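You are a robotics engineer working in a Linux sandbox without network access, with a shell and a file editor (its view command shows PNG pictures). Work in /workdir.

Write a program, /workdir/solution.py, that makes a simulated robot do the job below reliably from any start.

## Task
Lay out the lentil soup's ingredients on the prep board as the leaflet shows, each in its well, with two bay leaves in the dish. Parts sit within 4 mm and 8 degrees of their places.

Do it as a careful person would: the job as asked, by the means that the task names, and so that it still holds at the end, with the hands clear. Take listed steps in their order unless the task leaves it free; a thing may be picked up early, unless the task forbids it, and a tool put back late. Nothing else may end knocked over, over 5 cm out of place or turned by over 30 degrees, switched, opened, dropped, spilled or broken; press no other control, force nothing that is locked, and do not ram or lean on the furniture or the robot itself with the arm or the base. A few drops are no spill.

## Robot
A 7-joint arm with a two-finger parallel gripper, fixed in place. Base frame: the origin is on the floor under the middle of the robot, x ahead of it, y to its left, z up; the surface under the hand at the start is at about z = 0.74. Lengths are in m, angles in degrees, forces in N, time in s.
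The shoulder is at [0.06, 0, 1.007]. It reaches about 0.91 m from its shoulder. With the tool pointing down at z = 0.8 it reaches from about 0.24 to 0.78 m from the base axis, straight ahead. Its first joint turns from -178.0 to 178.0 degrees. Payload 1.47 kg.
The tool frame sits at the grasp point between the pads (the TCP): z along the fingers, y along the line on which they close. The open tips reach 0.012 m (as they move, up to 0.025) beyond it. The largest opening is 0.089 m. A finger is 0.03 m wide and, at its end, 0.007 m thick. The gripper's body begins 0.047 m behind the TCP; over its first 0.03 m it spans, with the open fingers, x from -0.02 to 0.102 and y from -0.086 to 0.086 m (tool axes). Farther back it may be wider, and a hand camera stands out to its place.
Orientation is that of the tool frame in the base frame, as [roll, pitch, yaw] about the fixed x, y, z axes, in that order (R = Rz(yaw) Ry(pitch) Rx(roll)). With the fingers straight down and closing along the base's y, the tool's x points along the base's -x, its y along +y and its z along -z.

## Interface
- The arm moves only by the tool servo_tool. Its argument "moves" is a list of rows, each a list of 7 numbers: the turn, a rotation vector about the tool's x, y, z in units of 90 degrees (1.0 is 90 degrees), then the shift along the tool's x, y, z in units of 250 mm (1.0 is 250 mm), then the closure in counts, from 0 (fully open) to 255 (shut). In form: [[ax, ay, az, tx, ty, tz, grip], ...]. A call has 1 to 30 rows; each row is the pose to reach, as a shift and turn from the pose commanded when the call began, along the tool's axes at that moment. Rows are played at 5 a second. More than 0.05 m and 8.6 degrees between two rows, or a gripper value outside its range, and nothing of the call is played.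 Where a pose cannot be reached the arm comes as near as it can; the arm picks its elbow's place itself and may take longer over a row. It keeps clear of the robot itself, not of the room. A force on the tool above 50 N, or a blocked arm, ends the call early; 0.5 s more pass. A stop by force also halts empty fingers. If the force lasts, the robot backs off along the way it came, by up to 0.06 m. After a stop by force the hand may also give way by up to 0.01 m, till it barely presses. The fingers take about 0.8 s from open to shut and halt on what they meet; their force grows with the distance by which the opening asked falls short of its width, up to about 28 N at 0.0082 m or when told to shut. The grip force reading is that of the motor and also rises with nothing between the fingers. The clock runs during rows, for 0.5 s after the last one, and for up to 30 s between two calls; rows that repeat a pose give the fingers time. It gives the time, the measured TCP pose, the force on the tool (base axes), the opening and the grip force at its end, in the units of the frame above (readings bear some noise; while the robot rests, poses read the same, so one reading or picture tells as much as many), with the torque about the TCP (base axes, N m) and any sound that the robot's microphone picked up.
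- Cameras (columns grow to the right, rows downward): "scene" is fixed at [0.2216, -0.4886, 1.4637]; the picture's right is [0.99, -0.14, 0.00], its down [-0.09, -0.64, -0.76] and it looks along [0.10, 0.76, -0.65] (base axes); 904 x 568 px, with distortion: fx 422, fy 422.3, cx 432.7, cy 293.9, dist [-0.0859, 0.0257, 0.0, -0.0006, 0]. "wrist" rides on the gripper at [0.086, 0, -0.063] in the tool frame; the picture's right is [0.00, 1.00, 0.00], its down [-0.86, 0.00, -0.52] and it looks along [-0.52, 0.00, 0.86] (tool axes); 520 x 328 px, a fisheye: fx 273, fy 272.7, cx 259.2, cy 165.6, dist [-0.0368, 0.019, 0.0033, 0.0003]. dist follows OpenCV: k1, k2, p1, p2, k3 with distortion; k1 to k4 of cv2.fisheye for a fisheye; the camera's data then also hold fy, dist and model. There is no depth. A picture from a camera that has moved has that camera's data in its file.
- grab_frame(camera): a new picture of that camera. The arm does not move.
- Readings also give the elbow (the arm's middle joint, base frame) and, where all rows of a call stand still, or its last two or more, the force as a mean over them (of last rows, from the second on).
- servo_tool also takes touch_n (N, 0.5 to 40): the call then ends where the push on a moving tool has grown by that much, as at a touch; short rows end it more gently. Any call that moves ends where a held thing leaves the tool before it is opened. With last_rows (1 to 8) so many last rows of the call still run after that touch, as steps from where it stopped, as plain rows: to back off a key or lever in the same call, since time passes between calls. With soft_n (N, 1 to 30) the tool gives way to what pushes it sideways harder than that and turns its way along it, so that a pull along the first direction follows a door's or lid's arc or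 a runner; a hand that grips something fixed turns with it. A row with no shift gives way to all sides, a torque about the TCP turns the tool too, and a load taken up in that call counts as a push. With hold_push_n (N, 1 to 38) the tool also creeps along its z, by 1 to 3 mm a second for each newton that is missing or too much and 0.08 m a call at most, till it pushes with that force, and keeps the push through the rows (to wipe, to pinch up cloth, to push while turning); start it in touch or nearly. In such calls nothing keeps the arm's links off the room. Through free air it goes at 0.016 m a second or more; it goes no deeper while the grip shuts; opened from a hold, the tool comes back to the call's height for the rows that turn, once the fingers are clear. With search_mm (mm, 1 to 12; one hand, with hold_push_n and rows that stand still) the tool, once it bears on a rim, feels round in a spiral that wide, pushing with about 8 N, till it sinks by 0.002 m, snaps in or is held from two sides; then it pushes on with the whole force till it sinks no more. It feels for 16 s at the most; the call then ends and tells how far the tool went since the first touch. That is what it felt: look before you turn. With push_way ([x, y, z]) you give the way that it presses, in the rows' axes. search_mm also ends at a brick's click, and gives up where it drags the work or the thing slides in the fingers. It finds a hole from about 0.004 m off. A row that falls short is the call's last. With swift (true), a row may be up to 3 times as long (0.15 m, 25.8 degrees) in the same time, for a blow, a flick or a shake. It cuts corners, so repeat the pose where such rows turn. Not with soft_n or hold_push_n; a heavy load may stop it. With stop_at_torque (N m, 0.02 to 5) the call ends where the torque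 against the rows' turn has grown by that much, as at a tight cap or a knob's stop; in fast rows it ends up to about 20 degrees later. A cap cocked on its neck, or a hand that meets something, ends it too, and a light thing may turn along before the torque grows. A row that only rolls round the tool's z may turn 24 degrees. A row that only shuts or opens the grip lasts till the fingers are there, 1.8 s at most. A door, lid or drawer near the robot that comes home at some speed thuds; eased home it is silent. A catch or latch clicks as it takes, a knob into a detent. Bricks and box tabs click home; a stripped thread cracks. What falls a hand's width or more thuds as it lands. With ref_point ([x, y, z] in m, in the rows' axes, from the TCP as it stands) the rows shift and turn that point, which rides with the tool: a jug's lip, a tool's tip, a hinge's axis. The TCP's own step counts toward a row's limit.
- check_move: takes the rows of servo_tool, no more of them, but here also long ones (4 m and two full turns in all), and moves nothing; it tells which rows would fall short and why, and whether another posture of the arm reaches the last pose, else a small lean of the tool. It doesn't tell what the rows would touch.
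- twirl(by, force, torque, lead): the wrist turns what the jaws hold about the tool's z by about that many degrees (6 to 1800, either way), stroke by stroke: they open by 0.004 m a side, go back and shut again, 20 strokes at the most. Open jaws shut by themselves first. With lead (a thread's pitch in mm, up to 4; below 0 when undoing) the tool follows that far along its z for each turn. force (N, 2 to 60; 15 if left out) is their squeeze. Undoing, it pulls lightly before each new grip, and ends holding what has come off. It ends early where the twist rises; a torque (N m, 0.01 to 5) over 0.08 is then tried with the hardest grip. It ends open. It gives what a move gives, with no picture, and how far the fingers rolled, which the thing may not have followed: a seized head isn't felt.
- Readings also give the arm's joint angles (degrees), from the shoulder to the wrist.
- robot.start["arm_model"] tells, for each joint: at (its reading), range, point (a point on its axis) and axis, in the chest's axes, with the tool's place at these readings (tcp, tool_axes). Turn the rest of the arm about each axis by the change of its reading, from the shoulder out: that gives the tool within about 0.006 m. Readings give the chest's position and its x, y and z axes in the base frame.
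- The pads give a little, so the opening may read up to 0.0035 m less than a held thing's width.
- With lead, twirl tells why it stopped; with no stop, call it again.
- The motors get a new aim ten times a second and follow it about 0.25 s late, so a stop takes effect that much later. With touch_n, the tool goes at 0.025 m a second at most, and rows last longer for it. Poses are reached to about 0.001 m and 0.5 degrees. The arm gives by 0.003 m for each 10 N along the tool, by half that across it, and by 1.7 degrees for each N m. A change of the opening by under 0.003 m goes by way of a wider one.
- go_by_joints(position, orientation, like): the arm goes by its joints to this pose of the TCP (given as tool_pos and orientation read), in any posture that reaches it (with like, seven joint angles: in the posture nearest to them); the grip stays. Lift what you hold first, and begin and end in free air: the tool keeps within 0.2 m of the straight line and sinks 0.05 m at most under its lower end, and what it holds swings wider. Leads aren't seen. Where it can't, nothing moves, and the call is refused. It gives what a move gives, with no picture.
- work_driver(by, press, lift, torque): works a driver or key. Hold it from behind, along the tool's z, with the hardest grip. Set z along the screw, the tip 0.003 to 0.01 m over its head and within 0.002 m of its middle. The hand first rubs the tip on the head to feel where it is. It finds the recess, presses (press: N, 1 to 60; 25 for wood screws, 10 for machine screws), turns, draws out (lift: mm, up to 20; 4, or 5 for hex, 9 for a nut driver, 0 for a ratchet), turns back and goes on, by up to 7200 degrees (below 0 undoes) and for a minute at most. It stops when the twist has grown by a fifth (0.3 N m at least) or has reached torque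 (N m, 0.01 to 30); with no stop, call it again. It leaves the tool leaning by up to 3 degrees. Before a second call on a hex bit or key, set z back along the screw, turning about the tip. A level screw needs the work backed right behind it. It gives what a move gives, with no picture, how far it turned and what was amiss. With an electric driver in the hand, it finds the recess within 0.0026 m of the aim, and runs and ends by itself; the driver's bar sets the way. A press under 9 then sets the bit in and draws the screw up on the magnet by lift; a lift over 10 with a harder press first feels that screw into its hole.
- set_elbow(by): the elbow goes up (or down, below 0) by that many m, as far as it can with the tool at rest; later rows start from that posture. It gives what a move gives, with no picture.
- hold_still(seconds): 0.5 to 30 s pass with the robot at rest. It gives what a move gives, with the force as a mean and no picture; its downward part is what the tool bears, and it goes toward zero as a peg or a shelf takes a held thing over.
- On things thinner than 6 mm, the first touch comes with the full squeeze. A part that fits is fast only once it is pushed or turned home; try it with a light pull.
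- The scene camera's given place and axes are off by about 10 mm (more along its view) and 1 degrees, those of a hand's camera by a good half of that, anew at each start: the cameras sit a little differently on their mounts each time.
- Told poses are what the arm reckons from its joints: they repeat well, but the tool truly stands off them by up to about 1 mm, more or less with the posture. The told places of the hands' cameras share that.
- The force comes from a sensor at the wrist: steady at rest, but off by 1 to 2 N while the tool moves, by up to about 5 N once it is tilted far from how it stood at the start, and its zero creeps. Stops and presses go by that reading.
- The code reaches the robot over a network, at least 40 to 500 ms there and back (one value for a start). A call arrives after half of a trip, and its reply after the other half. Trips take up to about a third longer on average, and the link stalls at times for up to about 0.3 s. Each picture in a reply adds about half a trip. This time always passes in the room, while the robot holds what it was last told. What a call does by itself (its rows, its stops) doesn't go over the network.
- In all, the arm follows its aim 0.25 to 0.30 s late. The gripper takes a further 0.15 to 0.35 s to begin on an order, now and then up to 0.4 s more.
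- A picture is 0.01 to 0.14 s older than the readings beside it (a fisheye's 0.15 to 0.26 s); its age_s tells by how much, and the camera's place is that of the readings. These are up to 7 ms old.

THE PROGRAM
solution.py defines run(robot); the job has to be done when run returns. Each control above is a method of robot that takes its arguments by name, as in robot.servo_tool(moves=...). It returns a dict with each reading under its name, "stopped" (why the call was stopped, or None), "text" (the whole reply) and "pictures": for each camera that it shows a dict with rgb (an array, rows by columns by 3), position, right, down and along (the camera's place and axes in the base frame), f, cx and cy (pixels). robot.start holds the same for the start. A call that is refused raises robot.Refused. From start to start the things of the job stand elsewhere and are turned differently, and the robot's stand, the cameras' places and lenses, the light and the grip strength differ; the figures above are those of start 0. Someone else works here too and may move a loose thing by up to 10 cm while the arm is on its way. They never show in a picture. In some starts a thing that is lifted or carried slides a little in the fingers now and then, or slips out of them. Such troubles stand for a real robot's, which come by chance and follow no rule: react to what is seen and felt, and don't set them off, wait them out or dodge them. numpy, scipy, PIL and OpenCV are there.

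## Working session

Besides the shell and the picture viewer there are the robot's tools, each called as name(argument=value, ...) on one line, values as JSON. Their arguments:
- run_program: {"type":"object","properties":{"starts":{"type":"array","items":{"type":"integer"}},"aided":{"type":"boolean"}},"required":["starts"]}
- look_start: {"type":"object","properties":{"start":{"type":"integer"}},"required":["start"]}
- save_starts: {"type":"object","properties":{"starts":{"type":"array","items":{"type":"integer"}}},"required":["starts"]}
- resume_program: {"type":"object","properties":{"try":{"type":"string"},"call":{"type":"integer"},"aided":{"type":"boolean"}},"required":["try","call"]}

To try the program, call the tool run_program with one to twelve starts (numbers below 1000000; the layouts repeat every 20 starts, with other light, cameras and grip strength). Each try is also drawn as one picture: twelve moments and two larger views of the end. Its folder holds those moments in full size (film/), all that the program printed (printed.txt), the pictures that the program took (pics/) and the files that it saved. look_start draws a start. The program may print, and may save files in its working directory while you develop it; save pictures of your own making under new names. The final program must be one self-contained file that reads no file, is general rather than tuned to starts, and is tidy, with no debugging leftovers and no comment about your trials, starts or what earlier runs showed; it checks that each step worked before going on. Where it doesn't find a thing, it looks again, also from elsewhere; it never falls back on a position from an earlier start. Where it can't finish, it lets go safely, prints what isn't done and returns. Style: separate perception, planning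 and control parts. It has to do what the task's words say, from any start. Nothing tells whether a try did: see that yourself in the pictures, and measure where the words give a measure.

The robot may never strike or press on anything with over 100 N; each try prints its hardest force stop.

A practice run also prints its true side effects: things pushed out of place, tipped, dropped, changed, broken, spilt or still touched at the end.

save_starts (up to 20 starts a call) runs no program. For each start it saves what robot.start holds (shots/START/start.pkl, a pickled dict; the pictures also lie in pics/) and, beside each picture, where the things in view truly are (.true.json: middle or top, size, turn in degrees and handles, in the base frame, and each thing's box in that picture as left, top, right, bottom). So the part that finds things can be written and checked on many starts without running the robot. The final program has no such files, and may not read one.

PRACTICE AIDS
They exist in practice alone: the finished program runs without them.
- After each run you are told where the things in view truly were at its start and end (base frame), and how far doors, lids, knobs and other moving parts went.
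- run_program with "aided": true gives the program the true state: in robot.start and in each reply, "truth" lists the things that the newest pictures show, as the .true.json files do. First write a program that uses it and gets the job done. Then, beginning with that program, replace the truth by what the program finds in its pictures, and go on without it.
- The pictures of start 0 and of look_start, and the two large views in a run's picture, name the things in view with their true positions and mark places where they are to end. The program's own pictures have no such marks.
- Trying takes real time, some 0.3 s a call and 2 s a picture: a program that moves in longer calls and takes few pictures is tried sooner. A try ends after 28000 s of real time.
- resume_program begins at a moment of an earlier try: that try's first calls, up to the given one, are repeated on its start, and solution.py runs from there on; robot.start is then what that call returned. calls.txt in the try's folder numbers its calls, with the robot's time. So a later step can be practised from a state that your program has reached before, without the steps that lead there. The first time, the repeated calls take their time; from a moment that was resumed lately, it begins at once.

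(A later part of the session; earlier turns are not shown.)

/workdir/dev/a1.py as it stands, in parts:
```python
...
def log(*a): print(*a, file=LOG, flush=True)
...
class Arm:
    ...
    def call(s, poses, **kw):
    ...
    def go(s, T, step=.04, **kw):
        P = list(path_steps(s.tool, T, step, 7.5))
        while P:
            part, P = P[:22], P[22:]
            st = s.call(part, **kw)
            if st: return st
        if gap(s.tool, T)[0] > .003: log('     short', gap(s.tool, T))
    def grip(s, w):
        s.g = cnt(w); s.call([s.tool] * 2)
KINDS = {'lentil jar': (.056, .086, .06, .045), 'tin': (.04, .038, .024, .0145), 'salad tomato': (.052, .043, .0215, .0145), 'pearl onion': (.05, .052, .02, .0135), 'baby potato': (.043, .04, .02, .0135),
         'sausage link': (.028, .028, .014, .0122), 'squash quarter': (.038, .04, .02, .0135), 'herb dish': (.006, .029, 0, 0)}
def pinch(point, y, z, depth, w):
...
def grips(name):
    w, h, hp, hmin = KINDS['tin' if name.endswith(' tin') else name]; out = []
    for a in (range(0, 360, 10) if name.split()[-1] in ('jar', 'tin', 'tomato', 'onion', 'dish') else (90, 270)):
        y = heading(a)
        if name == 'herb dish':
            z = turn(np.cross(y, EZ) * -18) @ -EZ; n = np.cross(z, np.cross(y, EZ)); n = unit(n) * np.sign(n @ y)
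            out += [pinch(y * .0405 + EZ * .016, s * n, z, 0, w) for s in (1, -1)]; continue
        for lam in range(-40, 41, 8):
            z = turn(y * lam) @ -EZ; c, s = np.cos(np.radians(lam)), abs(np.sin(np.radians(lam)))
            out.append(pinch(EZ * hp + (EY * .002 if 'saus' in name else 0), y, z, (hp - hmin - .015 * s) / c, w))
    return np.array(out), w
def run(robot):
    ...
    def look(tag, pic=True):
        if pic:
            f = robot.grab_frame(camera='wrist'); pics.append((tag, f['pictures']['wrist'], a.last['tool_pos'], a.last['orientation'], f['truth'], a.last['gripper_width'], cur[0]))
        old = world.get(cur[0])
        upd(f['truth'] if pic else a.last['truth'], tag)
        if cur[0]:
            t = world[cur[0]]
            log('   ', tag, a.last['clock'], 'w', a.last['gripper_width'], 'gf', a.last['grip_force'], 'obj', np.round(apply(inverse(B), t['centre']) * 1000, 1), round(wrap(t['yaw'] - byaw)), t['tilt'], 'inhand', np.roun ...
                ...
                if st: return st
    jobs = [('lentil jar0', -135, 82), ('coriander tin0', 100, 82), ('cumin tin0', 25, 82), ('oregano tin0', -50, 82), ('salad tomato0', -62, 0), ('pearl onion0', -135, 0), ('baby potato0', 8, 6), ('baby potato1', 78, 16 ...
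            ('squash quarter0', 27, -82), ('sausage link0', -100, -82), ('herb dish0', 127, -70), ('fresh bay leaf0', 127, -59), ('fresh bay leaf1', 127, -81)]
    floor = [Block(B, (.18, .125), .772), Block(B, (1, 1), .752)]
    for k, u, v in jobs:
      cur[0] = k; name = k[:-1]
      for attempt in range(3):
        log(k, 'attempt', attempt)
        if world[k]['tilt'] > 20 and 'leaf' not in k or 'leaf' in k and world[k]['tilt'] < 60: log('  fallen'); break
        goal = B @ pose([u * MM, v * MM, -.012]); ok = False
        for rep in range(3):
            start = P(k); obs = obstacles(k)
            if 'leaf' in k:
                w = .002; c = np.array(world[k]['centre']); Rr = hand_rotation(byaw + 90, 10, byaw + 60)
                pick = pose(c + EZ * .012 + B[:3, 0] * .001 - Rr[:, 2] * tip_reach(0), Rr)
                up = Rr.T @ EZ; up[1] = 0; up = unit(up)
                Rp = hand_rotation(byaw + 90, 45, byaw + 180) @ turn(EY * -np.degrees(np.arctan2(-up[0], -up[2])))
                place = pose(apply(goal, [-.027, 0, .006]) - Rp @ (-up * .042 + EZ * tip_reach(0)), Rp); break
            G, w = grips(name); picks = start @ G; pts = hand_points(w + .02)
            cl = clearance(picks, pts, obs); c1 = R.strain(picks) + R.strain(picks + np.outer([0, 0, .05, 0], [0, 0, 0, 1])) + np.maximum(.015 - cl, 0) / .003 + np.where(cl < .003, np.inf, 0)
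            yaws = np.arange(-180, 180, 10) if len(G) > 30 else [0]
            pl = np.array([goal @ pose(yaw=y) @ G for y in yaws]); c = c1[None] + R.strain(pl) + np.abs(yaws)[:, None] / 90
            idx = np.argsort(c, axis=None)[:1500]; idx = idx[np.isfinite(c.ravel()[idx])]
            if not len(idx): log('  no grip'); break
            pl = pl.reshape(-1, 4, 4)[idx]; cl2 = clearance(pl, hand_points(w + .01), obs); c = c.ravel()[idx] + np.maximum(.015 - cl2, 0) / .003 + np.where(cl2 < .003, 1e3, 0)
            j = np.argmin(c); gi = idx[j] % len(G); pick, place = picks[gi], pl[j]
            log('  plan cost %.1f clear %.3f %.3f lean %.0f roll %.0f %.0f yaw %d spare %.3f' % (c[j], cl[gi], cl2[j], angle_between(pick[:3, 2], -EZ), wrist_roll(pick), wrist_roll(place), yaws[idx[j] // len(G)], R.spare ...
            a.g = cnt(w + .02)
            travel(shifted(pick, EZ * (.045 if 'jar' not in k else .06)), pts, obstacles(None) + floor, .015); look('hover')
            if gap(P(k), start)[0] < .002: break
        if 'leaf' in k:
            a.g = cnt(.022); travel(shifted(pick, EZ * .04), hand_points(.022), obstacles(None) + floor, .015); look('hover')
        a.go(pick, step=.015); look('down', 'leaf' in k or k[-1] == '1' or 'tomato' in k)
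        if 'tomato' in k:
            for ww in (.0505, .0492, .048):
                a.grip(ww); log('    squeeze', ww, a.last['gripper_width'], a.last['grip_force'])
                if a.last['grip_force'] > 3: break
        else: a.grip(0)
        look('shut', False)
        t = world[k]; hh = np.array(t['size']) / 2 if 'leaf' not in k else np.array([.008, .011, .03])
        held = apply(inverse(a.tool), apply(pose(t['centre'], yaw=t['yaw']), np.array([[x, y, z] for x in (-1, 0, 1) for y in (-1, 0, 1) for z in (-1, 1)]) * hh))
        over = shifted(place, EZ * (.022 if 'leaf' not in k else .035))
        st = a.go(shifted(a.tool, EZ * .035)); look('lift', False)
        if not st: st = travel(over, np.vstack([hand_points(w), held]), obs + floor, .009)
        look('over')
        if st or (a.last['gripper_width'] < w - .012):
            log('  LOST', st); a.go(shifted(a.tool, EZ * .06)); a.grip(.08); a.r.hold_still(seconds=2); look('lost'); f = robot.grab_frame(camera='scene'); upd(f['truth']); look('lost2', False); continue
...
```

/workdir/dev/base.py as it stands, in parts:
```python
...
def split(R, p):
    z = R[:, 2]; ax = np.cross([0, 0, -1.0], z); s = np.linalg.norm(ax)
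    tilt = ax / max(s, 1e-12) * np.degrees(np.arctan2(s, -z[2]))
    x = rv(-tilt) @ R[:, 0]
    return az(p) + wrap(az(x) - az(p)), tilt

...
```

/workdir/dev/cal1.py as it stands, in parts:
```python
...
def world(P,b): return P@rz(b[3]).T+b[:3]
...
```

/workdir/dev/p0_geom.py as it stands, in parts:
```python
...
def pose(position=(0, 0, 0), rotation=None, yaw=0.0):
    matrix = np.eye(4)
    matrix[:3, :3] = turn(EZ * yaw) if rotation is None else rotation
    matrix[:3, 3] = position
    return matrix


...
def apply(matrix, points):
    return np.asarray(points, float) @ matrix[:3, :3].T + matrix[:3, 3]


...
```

run_program(starts=[1,2,3,5,7,10], aided=true)

```text
start 1: the program ran to its end; ended at 340 s after 202 calls; force stops 0; side effects: none; picture: runs/009_start1/film.png
truly, at the start (base frame, m): prep board middle [0.528, 0.222, 0.762], turned -45.0 degrees; sausage link middle [0.199, 0.452, 0.766], turned 41.0 degrees; squash quarter middle [0.415, 0.491, 0.772], turned -37.0 degrees; baby potato middle [0.219, 0.374, 0.772], turned 25.0 degrees; baby potato middle [0.293, 0.334, 0.772], turned 60.0 degrees; pearl onion middle [0.323, 0.568, 0.778], turned -25.0 degrees; salad tomato middle [0.323, 0.434, 0.774], turned -45.0 degrees; lentil jar middle [0.786, 0.119, 0.795], turned -45.0 degrees; oregano tin middle [0.829, -0.036, 0.771], turned -45.0 degrees; cumin tin middle [0.712, 0.059, 0.771], turned -45.0 degrees; coriander tin middle [0.853, 0.059, 0.771], turned -45.0 degrees; herb dish middle [0.643, -0.034, 0.766], turned -45.0 degrees; fresh bay leaf middle [0.708, -0.121, 0.787], turned -50.0 degrees; fresh bay leaf middle [0.736, -0.15, 0.787], turned -50.0 degrees
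truly, at the end (base frame, m): prep board middle [0.528, 0.222, 0.762], turned -45.0 degrees; sausage link middle [0.399, 0.236, 0.774], turned -45.0 degrees; squash quarter middle [0.49, 0.146, 0.785], turned -38.0 degrees; baby potato middle [0.537, 0.222, 0.78], turned -47.0 degrees; baby potato middle [0.594, 0.179, 0.78], turned -45.0 degrees; pearl onion middle [0.432, 0.318, 0.786], turned -45.0 degrees; salad tomato middle [0.351, 0.455, 0.777], turned -50.0 degrees; lentil jar middle [0.491, 0.375, 0.803], turned -41.0 degrees; oregano tin middle [0.55, 0.316, 0.779], turned -85.0 degrees; cumin tin middle [0.603, 0.262, 0.779], turned -45.0 degrees; coriander tin middle [0.656, 0.209, 0.779], turned -44.0 degrees; herb dish middle [0.568, 0.083, 0.774], turned -44.0 degrees; fresh bay leaf middle [0.573, 0.093, 0.766], turned -52.0 degrees; fresh bay leaf middle [0.557, 0.075, 0.766], turned -46.0 degrees; slate board middle [0.528, 0.222, 0.759], turned -45.0 degrees; recipe leaflet middle [0.72, 0.458, 0.873], turned -44.0 degrees

start 2: the program ran to its end; ended at 299 s after 204 calls; force stops 0; side effects: none; picture: runs/009_start2/film.png
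truly, at the start (base frame, m): prep board middle [0.539, 0.221, 0.762], turned -44.0 degrees; sausage link middle [0.207, 0.446, 0.766], turned 42.0 degrees; squash quarter middle [0.422, 0.488, 0.772], turned -36.0 degrees; baby potato middle [0.227, 0.368, 0.772], turned 26.0 degrees; baby potato middle [0.302, 0.329, 0.772], turned 61.0 degrees; pearl onion middle [0.329, 0.564, 0.778], turned -24.0 degrees; salad tomato middle [0.331, 0.43, 0.774], turned -44.0 degrees; lentil jar middle [0.799, 0.122, 0.795], turned -44.0 degrees; oregano tin middle [0.843, -0.033, 0.771], turned -44.0 degrees; cumin tin middle [0.725, 0.061, 0.771], turned -44.0 degrees; coriander tin middle [0.867, 0.063, 0.771], turned -44.0 degrees; herb dish middle [0.657, -0.034, 0.766], turned -44.0 degrees; fresh bay leaf middle [0.724, -0.12, 0.787], turned -49.0 degrees; fresh bay leaf middle [0.752, -0.148, 0.787], turned -49.0 degrees
truly, at the end (base frame, m): prep board middle [0.539, 0.221, 0.762], turned -44.0 degrees; sausage link middle [0.409, 0.232, 0.774], turned -43.0 degrees; squash quarter middle [0.502, 0.143, 0.78], turned -44.0 degrees; baby potato middle [0.549, 0.219, 0.78], turned -44.0 degrees; baby potato middle [0.606, 0.178, 0.78], turned -44.0 degrees; pearl onion middle [0.441, 0.315, 0.786], turned -44.0 degrees; salad tomato middle [0.495, 0.264, 0.782], turned -44.0 degrees; lentil jar middle [0.498, 0.374, 0.803], turned -44.0 degrees; oregano tin middle [0.56, 0.315, 0.779], turned 65.0 degrees; cumin tin middle [0.614, 0.262, 0.779], turned -44.0 degrees; coriander tin middle [0.667, 0.21, 0.779], turned -44.0 degrees; herb dish middle [0.581, 0.082, 0.774], turned -43.0 degrees; fresh bay leaf middle [0.586, 0.09, 0.766], turned -48.0 degrees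; fresh bay leaf middle [0.57, 0.075, 0.766], turned -49.0 degrees; slate board middle [0.539, 0.221, 0.759], turned -44.0 degrees; recipe leaflet middle [0.757, 0.436, 0.873], turned -45.0 degrees

start 3: the program ran to its end; ended at 272 s after 201 calls; force stops 0; side effects: none; picture: runs/009_start3/film.png
truly, at the start (base frame, m): prep board middle [0.528, 0.222, 0.762], turned -45.0 degrees; sausage link middle [0.199, 0.452, 0.766], turned 41.0 degrees; squash quarter middle [0.415, 0.491, 0.772], turned -37.0 degrees; baby potato middle [0.219, 0.374, 0.772], turned 25.0 degrees; baby potato middle [0.293, 0.334, 0.772], turned 60.0 degrees; pearl onion middle [0.323, 0.568, 0.778], turned -25.0 degrees; salad tomato middle [0.323, 0.434, 0.774], turned -45.0 degrees; lentil jar middle [0.786, 0.119, 0.795], turned -45.0 degrees; oregano tin middle [0.829, -0.036, 0.771], turned -45.0 degrees; cumin tin middle [0.712, 0.059, 0.771], turned -45.0 degrees; coriander tin middle [0.853, 0.059, 0.771], turned -45.0 degrees; herb dish middle [0.643, -0.034, 0.766], turned -45.0 degrees; fresh bay leaf middle [0.708, -0.121, 0.787], turned -50.0 degrees; fresh bay leaf middle [0.736, -0.15, 0.787], turned -50.0 degrees
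truly, at the end (base frame, m): prep board middle [0.528, 0.222, 0.762], turned -45.0 degrees; sausage link middle [0.402, 0.236, 0.774], turned -44.0 degrees; squash quarter middle [0.488, 0.144, 0.78], turned -45.0 degrees; baby potato middle [0.537, 0.22, 0.78], turned -47.0 degrees; baby potato middle [0.595, 0.178, 0.78], turned -45.0 degrees; pearl onion middle [0.432, 0.317, 0.786], turned -46.0 degrees; salad tomato middle [0.487, 0.264, 0.782], turned -45.0 degrees; lentil jar middle [0.492, 0.375, 0.803], turned -45.0 degrees; oregano tin middle [0.551, 0.315, 0.779], turned -85.0 degrees; cumin tin middle [0.604, 0.263, 0.779], turned -47.0 degrees; coriander tin middle [0.657, 0.209, 0.779], turned -44.0 degrees; herb dish middle [0.568, 0.082, 0.774], turned -44.0 degrees; fresh bay leaf middle [0.573, 0.093, 0.766], turned -48.0 degrees; fresh bay leaf middle [0.559, 0.077, 0.766], turned -51.0 degrees; slate board middle [0.528, 0.222, 0.759], turned -45.0 degrees; paprika tin middle [0.772, 0.013, 0.771], turned -45.0 degrees

start 5: the program ran to its end; ended at 326 s after 206 calls; force stops 0; side effects: none; picture: runs/009_start5/film.png
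truly, at the start (base frame, m): prep board middle [0.532, 0.224, 0.762], turned -45.0 degrees; sausage link middle [0.204, 0.455, 0.766], turned 41.0 degrees; squash quarter middle [0.42, 0.493, 0.772], turned -37.0 degrees; baby potato middle [0.223, 0.377, 0.772], turned 25.0 degrees; baby potato middle [0.298, 0.337, 0.772], turned 60.0 degrees; pearl onion middle [0.328, 0.571, 0.778], turned -25.0 degrees; salad tomato middle [0.328, 0.437, 0.774], turned -45.0 degrees; lentil jar middle [0.79, 0.121, 0.795], turned -45.0 degrees; oregano tin middle [0.833, -0.034, 0.771], turned -45.0 degrees; cumin tin middle [0.716, 0.061, 0.771], turned -45.0 degrees; coriander tin middle [0.857, 0.061, 0.771], turned -45.0 degrees; herb dish middle [0.647, -0.032, 0.766], turned -45.0 degrees; fresh bay leaf middle [0.712, -0.119, 0.787], turned -50.0 degrees; fresh bay leaf middle [0.74, -0.147, 0.787], turned -50.0 degrees; slate board middle [0.532, 0.224, 0.759], turned -45.0 degrees
truly, at the end (base frame, m): prep board middle [0.532, 0.224, 0.762], turned -45.0 degrees; sausage link middle [0.404, 0.236, 0.774], turned -45.0 degrees; squash quarter middle [0.493, 0.146, 0.78], turned -45.0 degrees; baby potato middle [0.541, 0.223, 0.78], turned -45.0 degrees; baby potato middle [0.597, 0.181, 0.78], turned -45.0 degrees; pearl onion middle [0.436, 0.32, 0.786], turned -45.0 degrees; salad tomato middle [0.488, 0.269, 0.782], turned -45.0 degrees; lentil jar middle [0.495, 0.378, 0.803], turned -45.0 degrees; oregano tin middle [0.554, 0.318, 0.779], turned -86.0 degrees; cumin tin middle [0.608, 0.265, 0.779], turned -45.0 degrees; coriander tin middle [0.661, 0.212, 0.779], turned -44.0 degrees; herb dish middle [0.572, 0.085, 0.774], turned -46.0 degrees;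 fresh bay leaf middle [0.575, 0.094, 0.766], turned -51.0 degrees; fresh bay leaf middle [0.56, 0.079, 0.766], turned -49.0 degrees; slate board middle [0.532, 0.224, 0.759], turned -45.0 degrees; recipe leaflet middle [0.754, 0.437, 0.873], turned -43.0 degrees

start 7: the program ran to its end; ended at 289 s after 204 calls; force stops 0; side effects: none; picture: runs/009_start7/film.png
truly, at the start (base frame, m): prep board middle [0.536, 0.229, 0.762], turned -45.0 degrees; sausage link middle [0.206, 0.456, 0.766], turned 41.0 degrees; squash quarter middle [0.421, 0.496, 0.772], turned -37.0 degrees; baby potato middle [0.226, 0.378, 0.772], turned 25.0 degrees; baby potato middle [0.3, 0.339, 0.772], turned 60.0 degrees; pearl onion middle [0.328, 0.573, 0.778], turned -25.0 degrees; salad tomato middle [0.33, 0.439, 0.774], turned -45.0 degrees; lentil jar middle [0.795, 0.128, 0.795], turned -45.0 degrees; oregano tin middle [0.839, -0.027, 0.771], turned -45.0 degrees; cumin tin middle [0.722, 0.067, 0.771], turned -45.0 degrees; coriander tin middle [0.863, 0.069, 0.771], turned -45.0 degrees; herb dish middle [0.653, -0.026, 0.766], turned -45.0 degrees; fresh bay leaf middle [0.719, -0.113, 0.787], turned -50.0 degrees; fresh bay leaf middle [0.748, -0.141, 0.787], turned -49.0 degrees; slate board middle [0.536, 0.229, 0.759], turned -45.0 degrees
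truly, at the end (base frame, m): prep board middle [0.537, 0.229, 0.762], turned -45.0 degrees; sausage link middle [0.408, 0.241, 0.774], turned -45.0 degrees; squash quarter middle [0.496, 0.151, 0.78], turned -45.0 degrees; baby potato middle [0.546, 0.228, 0.78], turned -47.0 degrees; baby potato middle [0.602, 0.185, 0.78], turned -44.0 degrees; pearl onion middle [0.441, 0.325, 0.786], turned -44.0 degrees; salad tomato middle [0.492, 0.272, 0.782], turned -44.0 degrees; lentil jar middle [0.498, 0.381, 0.803], turned -35.0 degrees; oregano tin middle [0.559, 0.323, 0.779], turned 66.0 degrees; cumin tin middle [0.611, 0.27, 0.779], turned -44.0 degrees; coriander tin middle [0.665, 0.217, 0.779], turned -44.0 degrees; herb dish middle [0.578, 0.09, 0.774], turned -45.0 degrees; fresh bay leaf middle [0.581, 0.099, 0.766], turned -50.0 degrees; fresh bay leaf middle [0.564, 0.082, 0.766], turned -51.0 degrees; slate board middle [0.536, 0.229, 0.759], turned -45.0 degrees; recipe leaflet middle [0.746, 0.441, 0.873], turned -44.0 degrees

start 10: the program ran to its end; ended at 362 s after 219 calls; force stops 0; side effects: none; picture: runs/009_start10/film.png
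truly, at the start (base frame, m): prep board middle [0.538, 0.221, 0.762], turned -45.0 degrees; sausage link middle [0.208, 0.449, 0.766], turned 41.0 degrees; squash quarter middle [0.424, 0.489, 0.772], turned -37.0 degrees; baby potato middle [0.228, 0.371, 0.772], turned 25.0 degrees; baby potato middle [0.303, 0.332, 0.772], turned 60.0 degrees; pearl onion middle [0.331, 0.566, 0.778], turned -25.0 degrees; salad tomato middle [0.332, 0.432, 0.774], turned -45.0 degrees; lentil jar middle [0.797, 0.119, 0.795], turned -45.0 degrees; oregano tin middle [0.84, -0.036, 0.771], turned -45.0 degrees; cumin tin middle [0.723, 0.059, 0.771], turned -45.0 degrees; coriander tin middle [0.864, 0.06, 0.771], turned -45.0 degrees; herb dish middle [0.654, -0.035, 0.766], turned -45.0 degrees; fresh bay leaf middle [0.72, -0.121, 0.787], turned -50.0 degrees; fresh bay leaf middle [0.748, -0.15, 0.787], turned -49.0 degrees; slate board middle [0.538, 0.221, 0.759], turned -45.0 degrees; paprika tin middle [0.783, 0.013, 0.771], turned -45.0 degrees
truly, at the end (base frame, m): prep board middle [0.538, 0.221, 0.762], turned -45.0 degrees; sausage link middle [0.409, 0.234, 0.774], turned -45.0 degrees; squash quarter middle [0.499, 0.145, 0.78], turned -46.0 degrees; baby potato middle [0.548, 0.22, 0.78], turned -45.0 degrees; baby potato middle [0.604, 0.177, 0.78], turned -45.0 degrees; pearl onion middle [0.444, 0.318, 0.786], turned -44.0 degrees; salad tomato middle [0.493, 0.266, 0.782], turned -45.0 degrees; lentil jar middle [0.5, 0.375, 0.803], turned -45.0 degrees; oregano tin middle [0.561, 0.314, 0.779], turned 65.0 degrees; cumin tin middle [0.614, 0.261, 0.779], turned -45.0 degrees; coriander tin middle [0.667, 0.208, 0.779], turned -44.0 degrees; herb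 dish middle [0.579, 0.082, 0.774], turned -45.0 degrees; fresh bay leaf middle [0.583, 0.09, 0.766], turned -50.0 degrees; fresh bay leaf middle [0.568, 0.075, 0.766], turned -44.0 degrees; slate board middle [0.538, 0.221, 0.759], turned -45.0 degrees; recipe leaflet middle [0.768, 0.42, 0.873], turned -47.0 degrees
```

```bash
cd /workdir; for d in $(ls -d runs/* | tail -6); do echo == $d; grep -e MOVED -e LOST -e '!!' -e squeeze -e fallen -e 'no grip' -e 'END sausage' -e 'END fresh' -e 'END salad' $d/log.txt | cut -c1-260; done
```

```text
== runs/009_start1
    squeeze 0.0505 0.0507 1.3
    squeeze 0.0492 0.05 2.0
    squeeze 0.048 0.0473 23.9
     !! 136.1 ['stopped in row 1: the held thing left the tool; the commanded pose is now the measured one']
  LOST stopped in row 1: the held thing left the tool; the commanded pose is now the measured one
  fallen
END sausage link [-101.1  -81.3    2. ] 0 0
END salad tomato [-289.9   39.6    5. ] -5 69
END fresh bay leaf [123.  -59.4  -6. ] -7 1
END fresh bay leaf [124.5 -83.4  -6. ] -1 3
== runs/009_start10
    squeeze 0.0505 0.0508 0.9
    squeeze 0.0492 0.0476 17.7
     !! 131.2 ['stopped in row 1: the held thing left the tool; the commanded pose is now the measured one']
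  LOST stopped in row 1: the held thing left the tool; the commanded pose is now the measured one
    squeeze 0.0505 0.0508 1.2
    squeeze 0.0492 0.0476 0.1
     !! 153.4 ['stopped in row 2: the held thing left the tool; the commanded pose is now the measured one']
    squeeze 0.048 0.0486 0.8
END sausage link [-100.4  -82.     2. ] 0 0
END salad tomato [-63.6   0.   10. ] 0 0
END fresh bay leaf [124.5 -60.8  -6. ] -5 3
END fresh bay leaf [124.5 -82.   -6. ] 1 3
== runs/009_start2
    squeeze 0.0505 0.0508 1.5
    squeeze 0.0492 0.0504 2.9
    squeeze 0.048 0.0496 4.3
END sausage link [-101.2  -82.4    2. ] 1 0
END salad tomato [-61.5   0.4  10. ] 0 0
END fresh bay leaf [124.8 -61.6  -6. ] -4 3
END fresh bay leaf [123.7 -83.5  -6. ] -5 3
== runs/009_start3
    squeeze 0.0505 0.0507 0.5
    squeeze 0.0492 0.05 2.2
     !! 108.1 ['stopped in row 2: the held thing left the tool; the commanded pose is now the measured one']
    squeeze 0.048 0.0488 0.8
END sausage link [-99.  -79.2   2. ] 1 11
END salad tomato [-58.7   0.7  10. ] 0 0
END fresh bay leaf [123.  -59.4  -6. ] -3 3
END fresh bay leaf [124.5 -80.6  -6. ] -6 3
== runs/009_start5
    squeeze 0.0505 0.0511 1.0
    squeeze 0.0492 0.0504 3.2
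END sausage link [-99. -82.   2.] 0 0
END salad tomato [-62.9   0.7  10. ] 0 0
END fresh bay leaf [122.3 -61.5  -6. ] -6 5
END fresh bay leaf [122.3 -82.7  -6. ] -4 5
== runs/009_start7
    squeeze 0.0505 0.0512 1.9
     !! 114.4 ['stopped in row 2: the held thing left the tool; the commanded pose is now the measured one']
    squeeze 0.0492 0.0504 0.1
     !! 116.5 ['stopped in row 2: the held thing left the tool; the commanded pose is now the measured one']
    squeeze 0.048 0.0492 1.1
END sausage link [-99. -82.   2.] 0 0
END salad tomato [-61.5  -0.7  10. ] 1 0
END fresh bay leaf [123.7 -60.1  -6. ] -5 5
END fresh bay leaf [123.7 -84.1  -6. ] -6 5
```

```bash
cd /workdir; for s in 1 10; do echo == $s; sed -n '/^salad/,/^pearl/p' runs/009_start$s/log.txt | cut -c1-150 | head -24; done; sed -n '/^squash/,/^saus/p' runs/009_start1/log.txt | cut -c1-150; python3 - <<'EOF'
import re,glob,numpy as np
for f in sorted(glob.glob('/workdir/runs/009_*/log.txt')):
    out=[];cur=None;ref=None
    for l in open(f):
        if 'attempt' in l: cur=l.split()[0]+l.split()[1][:3]
        m=re.match(r'\s+(\w+) [\d.]+ w .*\] (-?\d+) (\d+) inhand \[(.*)\]',l)
        if m:
            v=np.array(m[4].split(),float)
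            if m[1]=='shut': ref=v;t0=int(m[3])
            if m[1] in('lift','over') and (np.linalg.norm(v-ref)>1.8 or abs(int(m[3])-t0)>2 and 'fresh' not in cur): out.append(f'{cur}:{m[1]} {np.round(v-ref,1)} tilt{m[3]}')
    print(f.split('/')[3],out)
EOF
```

```text
== 1
salad tomato0 attempt 0
  plan cost 0.0 clear 0.025 0.017 lean 0 roll 72 96 yaw 0 spare 0.216
    hover 126.3 w 0.0724 gf 0.2 obj [-294.9    4.9    2. ] 0 0 inhand [-1.2  0.5 59.7] 
    down 128.4 w 0.0724 gf 0.1 obj [-294.9    4.9    2. ] 0 0 inhand [-0.1 -0.2 15.2] 
    squeeze 0.0505 0.0507 1.3
    squeeze 0.0492 0.05 2.0
    squeeze 0.048 0.0473 23.9
    shut 135.0 w 0.0473 gf 23.9 obj [-294.9    4.9    2. ] 0 0 inhand [ 0.  -0.3 15.7] 
     !! 136.1 ['stopped in row 1: the held thing left the tool; the commanded pose is now the measured one']
    lift 136.1 w 0.049 gf 2.1 obj [-295.6    7.1    7. ] 2 1 inhand [ 1.7 -0.4 11.7] 
    over 136.1 w 0.049 gf 2.1 obj [-296.3    4.9    6. ] 3 1 inhand [ 2.  -2.6 12.7] 
  LOST stopped in row 1: the held thing left the tool; the commanded pose is now the measured one
    lost 139.8 w 0.0802 gf 0.1 obj [-289.9   39.6    5. ] -5 69 inhand [ 1.5 34.8 72.5] 
    lost2 139.8 w 0.0802 gf 0.1 obj [-289.9   39.6    5. ] -5 69 inhand [ 1.5 34.8 72.5] 
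salad tomato0 attempt 1
  fallen
pearl onion0 attempt 0
== 10
salad tomato0 attempt 0
  plan cost 0.0 clear 0.032 0.018 lean 0 roll -27 -3 yaw 0 spare 0.214
    hover 123.0 w 0.0724 gf 0.1 obj [-294.9    3.5    2. ] 0 0 inhand [-0.2  0.5 60.7] 
    down 125.3 w 0.0724 gf 0.1 obj [-294.9    3.5    2. ] 0 0 inhand [-0.3  0.9 14.4] 
    squeeze 0.0505 0.0508 0.9
    squeeze 0.0492 0.0476 17.7
    shut 130.1 w 0.0476 gf 17.7 obj [-295.6    4.2    2. ] 0 0 inhand [ 0.1 -0.6 14.5] 
     !! 131.2 ['stopped in row 1: the held thing left the tool; the commanded pose is now the measured one']
    lift 131.2 w 0.0511 gf 0.6 obj [-296.3    3.5    1. ] -1 0 inhand [-0.6  0.6 17. ] 
    over 131.2 w 0.0511 gf 0.6 obj [-296.3    3.5    2. ] -1 0 inhand [-0.6  0.6 16. ] 
  LOST stopped in row 1: the held thing left the tool; the commanded pose is now the measured one
    lost 135.5 w 0.0801 gf 0.1 obj [-295.6    2.8    2. ] -1 0 inhand [-0.2  1.  74.5] 
    lost2 135.5 w 0.0801 gf 0.1 obj [-295.6    2.8    2. ] -1 0 inhand [-0.2  1.  74.5] 
salad tomato0 attempt 1
  plan cost 0.0 clear 0.021 0.016 lean 0 roll -89 -63 yaw 0 spare 0.214
    hover 143.6 w 0.0721 gf 0.0 obj [-295.6    2.8    2. ] -1 0 inhand [-0.   0.1 60.2] 
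    down 145.9 w 0.0721 gf 0.1 obj [-295.6    2.8    2. ] -1 0 inhand [-0.4 -1.  13.9] 
    squeeze 0.0505 0.0508 1.2
    squeeze 0.0492 0.0476 0.1
     !! 153.4 ['stopped in row 2: the held thing left the tool; the commanded pose is now the measured one']
    squeeze 0.048 0.0486 0.8
    shut 153.4 w 0.0486 gf 0.8 obj [-297.     2.8    2. ] -1 0 inhand [-1.2 -0.7 14.3] 
    lift 154.5 w 0.0486 gf 0.5 obj [-297.     1.4   35. ] -1 0 inhand [-1.1  0.2 15.1] 
    over 160.6 w 0.0486 gf 0.7 obj [-62.9   0.7  32. ] 0 0 inhand [-1.2 -1.  14.5] 
squash quarter0 attempt 0
  plan cost 1.5 clear 0.015 0.026 lean 16 roll 94 119 yaw 0 spare 0.115
    hover 226.8 w 0.0575 gf 0.2 obj [-270.1  110.3    0. ] 8 0 inhand [-12.2   0.7  64.5] 
    down 228.9 w 0.0575 gf 0.0 obj [-270.1  110.3    0. ] 8 0 inhand [-0.8 -0.2 22.4] 
    shut 231.4 w 0.0316 gf 27.4 obj [-270.8  112.4    1. ] 13 4 inhand [ 0.4  0.7 24.2] 
    lift 233.1 w 0.0292 gf 26.6 obj [-272.2  112.4   31. ] 15 12 inhand [ 0.7  1.8 26.8] 
    over 238.9 w 0.0289 gf 26.3 obj [ 26.2 -79.9  25. ] 7 12 inhand [ 0.4  1.9 26.3] 
    short by 10.6 [-0.1, -0.5, 0.3]
    touch 242.2 w 0.0286 gf 24.6 obj [ 24.7 -79.9  13. ] 8 16 inhand [ 0.8  1.8 27.7] 
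    open 243.9 w 0.0483 gf 0.0 obj [ 26.9 -80.6  13. ] 7 14 inhand [-1.1  1.  27. ] 
    left 245.4 w 0.0483 gf 0.0 obj [ 26.9 -80.6  13. ] 7 14 inhand [-17.6   1.8  85.2] 
sausage link0 attempt 0
009_start1 ['saladtom:lift [ 1.7 -0.1 -4. ] tilt1', 'saladtom:over [ 2.  -2.3 -3. ] tilt1', 'squashqua:lift [0.3 1.1 2.6] tilt12', 'squashqua:over [0.  1.2 2.1] tilt12', 'freshbay:over [-0.5  1.3  1.3] tilt42']
009_start10 ['saladtom:lift [-0.7  1.2  2.5] tilt0', 'saladtom:over [-0.7  1.2  1.5] tilt0', 'squashqua:over [0.  1.1 1. ] tilt3', 'freshbay:over [-1.   0.2  4.3] tilt42']
009_start2 []
009_start3 ['cumintin:over [-0.5  1.3  3.9] tilt0']
009_start5 []
009_start7 ['freshbay:over [-0.7  1.6  1. ] tilt42']
```

```bash
cd /workdir; for s in 1 2 3 5 7 10; do echo "== $s plans: $(grep -c plan runs/009_start$s/log.txt)"; grep -e hover runs/009_start$s/log.txt | sed 's/.*obj \[\(.*\)\] \(.*\) inhand.*/\1/' | awk '{printf "(%d,%d) ",$1,$2}'; echo; done; for s in 3 2; do sed -n '/^saus/,/^herb/p' runs/009_start$s/log.txt | cut -c1-150; done; sed -n '/^cumin/,/^oreg/p' runs/009_start3/log.txt | cut -c1-150;  sed -n '/^lentil/,/^cori/p' runs/009_start7/log.txt | cut -c1-150; grep 'short by' runs/009_*/log.txt | awk '{printf "%s ",$4}'
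```

```text
== 1 plans: 11
(255,109) (345,114) (245,14) (395,30) (-294,4) (-389,99) (-326,-111) (-245,-87) (-270,110) (-395,-70) (262,-99) (369,-115) (410,-116) 
== 2 plans: 11
(255,109) (345,114) (244,14) (395,28) (-294,5) (-389,100) (-326,-111) (-245,-86) (-269,110) (-395,-68) (262,-101) (370,-116) (409,-117) 
== 3 plans: 11
(255,109) (345,114) (245,14) (395,30) (-294,4) (-389,99) (-326,-111) (-245,-87) (-270,110) (-395,-70) (262,-99) (369,-115) (410,-116) 
== 5 plans: 11
(255,109) (345,114) (245,14) (395,30) (-294,6) (-389,101) (-326,-110) (-245,-85) (-269,111) (-395,-68) (262,-99) (369,-115) (410,-116) 
== 7 plans: 11
(254,111) (344,118) (246,17) (395,33) (-294,2) (-390,96) (-324,-113) (-244,-89) (-270,107) (-393,-72) (263,-97) (371,-112) (411,-111) 
== 10 plans: 12
(255,111) (344,116) (245,16) (395,31) (-294,3) (-295,2) (-390,97) (-325,-113) (-244,-87) (-270,108) (-394,-72) (263,-99) (371,-113) (410,-113) 
sausage link0 attempt 0
  plan cost 0.3 clear 0.158 0.016 lean 8 roll -25 -75 yaw 0 spare 0.216
    hover 203.7 w 0.0481 gf 0.0 obj [-395.3  -70.    -6. ] 86 0 inhand [ 6.8  2.2 70.1] 
    down 205.2 w 0.0481 gf 0.0 obj [-395.3  -70.    -6. ] 86 0 inhand [ 0.4  1.9 25. ] 
    shut 206.9 w 0.0259 gf 28.3 obj [-394.6  -69.3   -6. ] 87 1 inhand [ 0.9  2.4 24.8] 
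    lift 208.0 w 0.0259 gf 28.1 obj [-393.9  -70.    29. ] 87 1 inhand [ 0.7  3.3 25.1] 
    over 211.8 w 0.0259 gf 27.5 obj [-99.7 -82.7  24. ] 1 2 inhand [ 1.   2.9 24.6] 
    short by -0.2 [0.2, 0.5, 0.5]
    touch 214.4 w 0.0259 gf 27.9 obj [-98.3 -82.7   2. ] 1 2 inhand [ 1.4  2.8 24.6] 
    open 215.8 w 0.0385 gf 0.1 obj [-99.  -79.2   2. ] 1 11 inhand [ 0.7 -0.7 24.7] 
    left 216.8 w 0.0385 gf 0.0 obj [-99.  -79.2   2. ] 1 11 inhand [ 9.7 -0.3 83.2] 
herb dish0 attempt 0
sausage link0 attempt 0
  plan cost 0.3 clear 0.172 0.014 lean 0 roll -23 -74 yaw 0 spare 0.253
    hover 224.9 w 0.048 gf 0.0 obj [-395.1  -68.8   -6. ] 86 0 inhand [-0.   2.  67.7] 
    down 226.6 w 0.048 gf 0.1 obj [-395.1  -68.8   -6. ] 86 0 inhand [-0.8  2.9 23.2] 
    shut 228.3 w 0.0265 gf 27.7 obj [-395.1  -68.8   -6. ] 86 1 inhand [-0.2  2.  23.1] 
    lift 229.3 w 0.0265 gf 27.8 obj [-395.1  -70.2   29. ] 86 1 inhand [-0.9  2.1 22.9] 
    over 232.5 w 0.0265 gf 28.3 obj [-100.4  -81.7   24. ] 0 1 inhand [ 0.1  2.4 22.8] 
    short by 0.0 [-0.6, 0.5, 0.0]
    touch 235.5 w 0.0265 gf 27.6 obj [-100.4  -81.7    2. ] 1 1 inhand [-0.   2.1 23. ] 
    open 237.1 w 0.0377 gf 0.0 obj [-101.2  -82.4    2. ] 1 0 inhand [-0.8  2.8 23. ] 
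    left 238.2 w 0.0377 gf 0.1 obj [-101.2  -82.4    2. ] 1 0 inhand [-1.3  2.6 83.2] 
herb dish0 attempt 0
cumin tin0 attempt 0
  plan cost 0.0 clear 0.025 0.030 lean 0 roll -80 -98 yaw 0 spare 0.069
    hover 59.2 w 0.0603 gf 0.1 obj [245.4  14.8  -1. ] 0 0 inhand [ 0.7  0.3 63.9] 
    down 60.6 w 0.0603 gf 0.1 obj [245.4  14.8  -1. ] 0 0 inhand [-0.4  0.2 20.3] 
    shut 62.8 w 0.0396 gf 27.4 obj [245.4  14.8  -1. ] 0 0 inhand [-0.5 -0.2 19.8] 
    lift 64.3 w 0.0396 gf 28.0 obj [244.7  14.1  33. ] 0 0 inhand [-0.7 -0.1 19.7] 
    over 68.9 w 0.0396 gf 27.5 obj [23.3 82.7 25. ] -2 0 inhand [-1.   1.1 23.7] 
    short by 2.6 [-0.2, 0.0, 0.1]
    touch 71.4 w 0.0396 gf 27.5 obj [24.7 82.7  7. ] -2 0 inhand [-0.8 -0.1 22. ] 
    open 72.8 w 0.0503 gf 0.1 obj [24.7 82.7  7. ] -2 0 inhand [-0.8 -0.1 22. ] 
    left 73.9 w 0.0503 gf 0.0 obj [24.7 82.7  7. ] -2 0 inhand [-0.5 -0.9 81.8] 
oregano tin0 attempt 0
lentil jar0 attempt 0
  plan cost 1.2 clear 0.032 0.058 lean 16 roll 6 -23 yaw 0 spare 0.046
    hover 21.2 w 0.076 gf 0.1 obj [254.6 111.7  23. ] 0 0 inhand [-21.5  -1.1  83.8] 
    down 23.8 w 0.076 gf 0.1 obj [254.6 111.7  23. ] 0 0 inhand [-3.7  1.7 26.2] 
    shut 26.2 w 0.0552 gf 28.1 obj [253.9 113.8  23. ] 0 0 inhand [-3.1  0.  27.2] 
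    lift 27.3 w 0.0552 gf 27.8 obj [253.1 113.1  58. ] 0 0 inhand [-3.8 -0.6 27.4] 
    over 32.4 w 0.0552 gf 28.1 obj [-137.2   83.4   53. ] 0 0 inhand [-4.2 -0.7 27.5] 
    short by 11.0 [0.1, 0.1, -2.7]
    touch 34.8 w 0.0552 gf 27.5 obj [-133.6   82.7   42. ] 0 0 inhand [-3.5  0.2 27. ] 
    open 36.3 w 0.0656 gf 0.0 obj [-134.4   80.6   31. ] 10 0 inhand [-8.8  0.8 37.1] 
    left 37.5 w 0.0656 gf 0.0 obj [-134.4   80.6   31. ] 10 0 inhand [-25.6   1.1  94.8] 
coriander tin0 attempt 0
11.8 1.7 0.7 0.0 1.0 0.9 -0.1 10.6 0.2 0.5 -0.4 -0.2 -0.0 0.1 0.3 0.2 -1.5 -0.1 -0.3 0.3 2.0 -0.1 0.0 -0.3 0.2 0.9 0.4 0.2 0.4 0.3 -0.3 -0.2 -0.6 -0.1 0.0 -0.2 -0.3 0.3 -0.0 -0.8 2.6 0.2 -1.7 0.0 1.1 -0.6 0.1 -0.2 -0.2 -0.3 -0.4 1.3 0.3 0.5 0.1 -0.2 1.4 -0.4 -0.8 0.8 0.3 0.0 -0.4 -0.4 11.0 -1.1 -0.2 0.4 -0.7 0.0 1.9 -0.1 -0.3 0.8 5.7 -0.4 0.2 
```

```bash
cd /workdir/dev; python3 - <<'EOF'
s=open('a1.py').read()
i=s.index("        if 'tomato' in k:\n            for ww"); j=s.index("        look('shut', False)")
s=s[:i]+"        a.grip({'sal': .0483, 'squ': .0352, 'sau': .0252, 'pea': .046, 'bab': .0385}.get(k[:3], 0))\n"+s[j:]
s=s.replace("for lam in range(-40, 41, 8):","for lam in (range(-40, 41, 8) if name[:3] not in ('squ', 'sau') else [0]):")
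s=s.replace("(.038, .04, .02, .0135)","(.038, .04, .02, .011)").replace("if len(G) > 30 else","if len(G) > 30 else")
s=s.replace("if world[k]['tilt'] > 20 and","if world[k]['tilt'] > 20 and")
s=s.replace("s.call([s.tool] * 2)","s.call([s.tool])")
s=s.replace("a.go(pick, step=.015); look('down', 'leaf' in k or k[-1] == '1' or 'tomato' in k)","a.go(pick, step=.015); look('down', False)")
s=s.replace("pose(apply(goal, [-.027, 0, .006])","pose(apply(goal, [-.024, 0, .006])")
open('a1.py','w').write(s)
EOF
cat p0_geom.py p3_plan.py a1.py > ../solution.py; python3 -m py_compile ../solution.py
```

```text
(no output)
```

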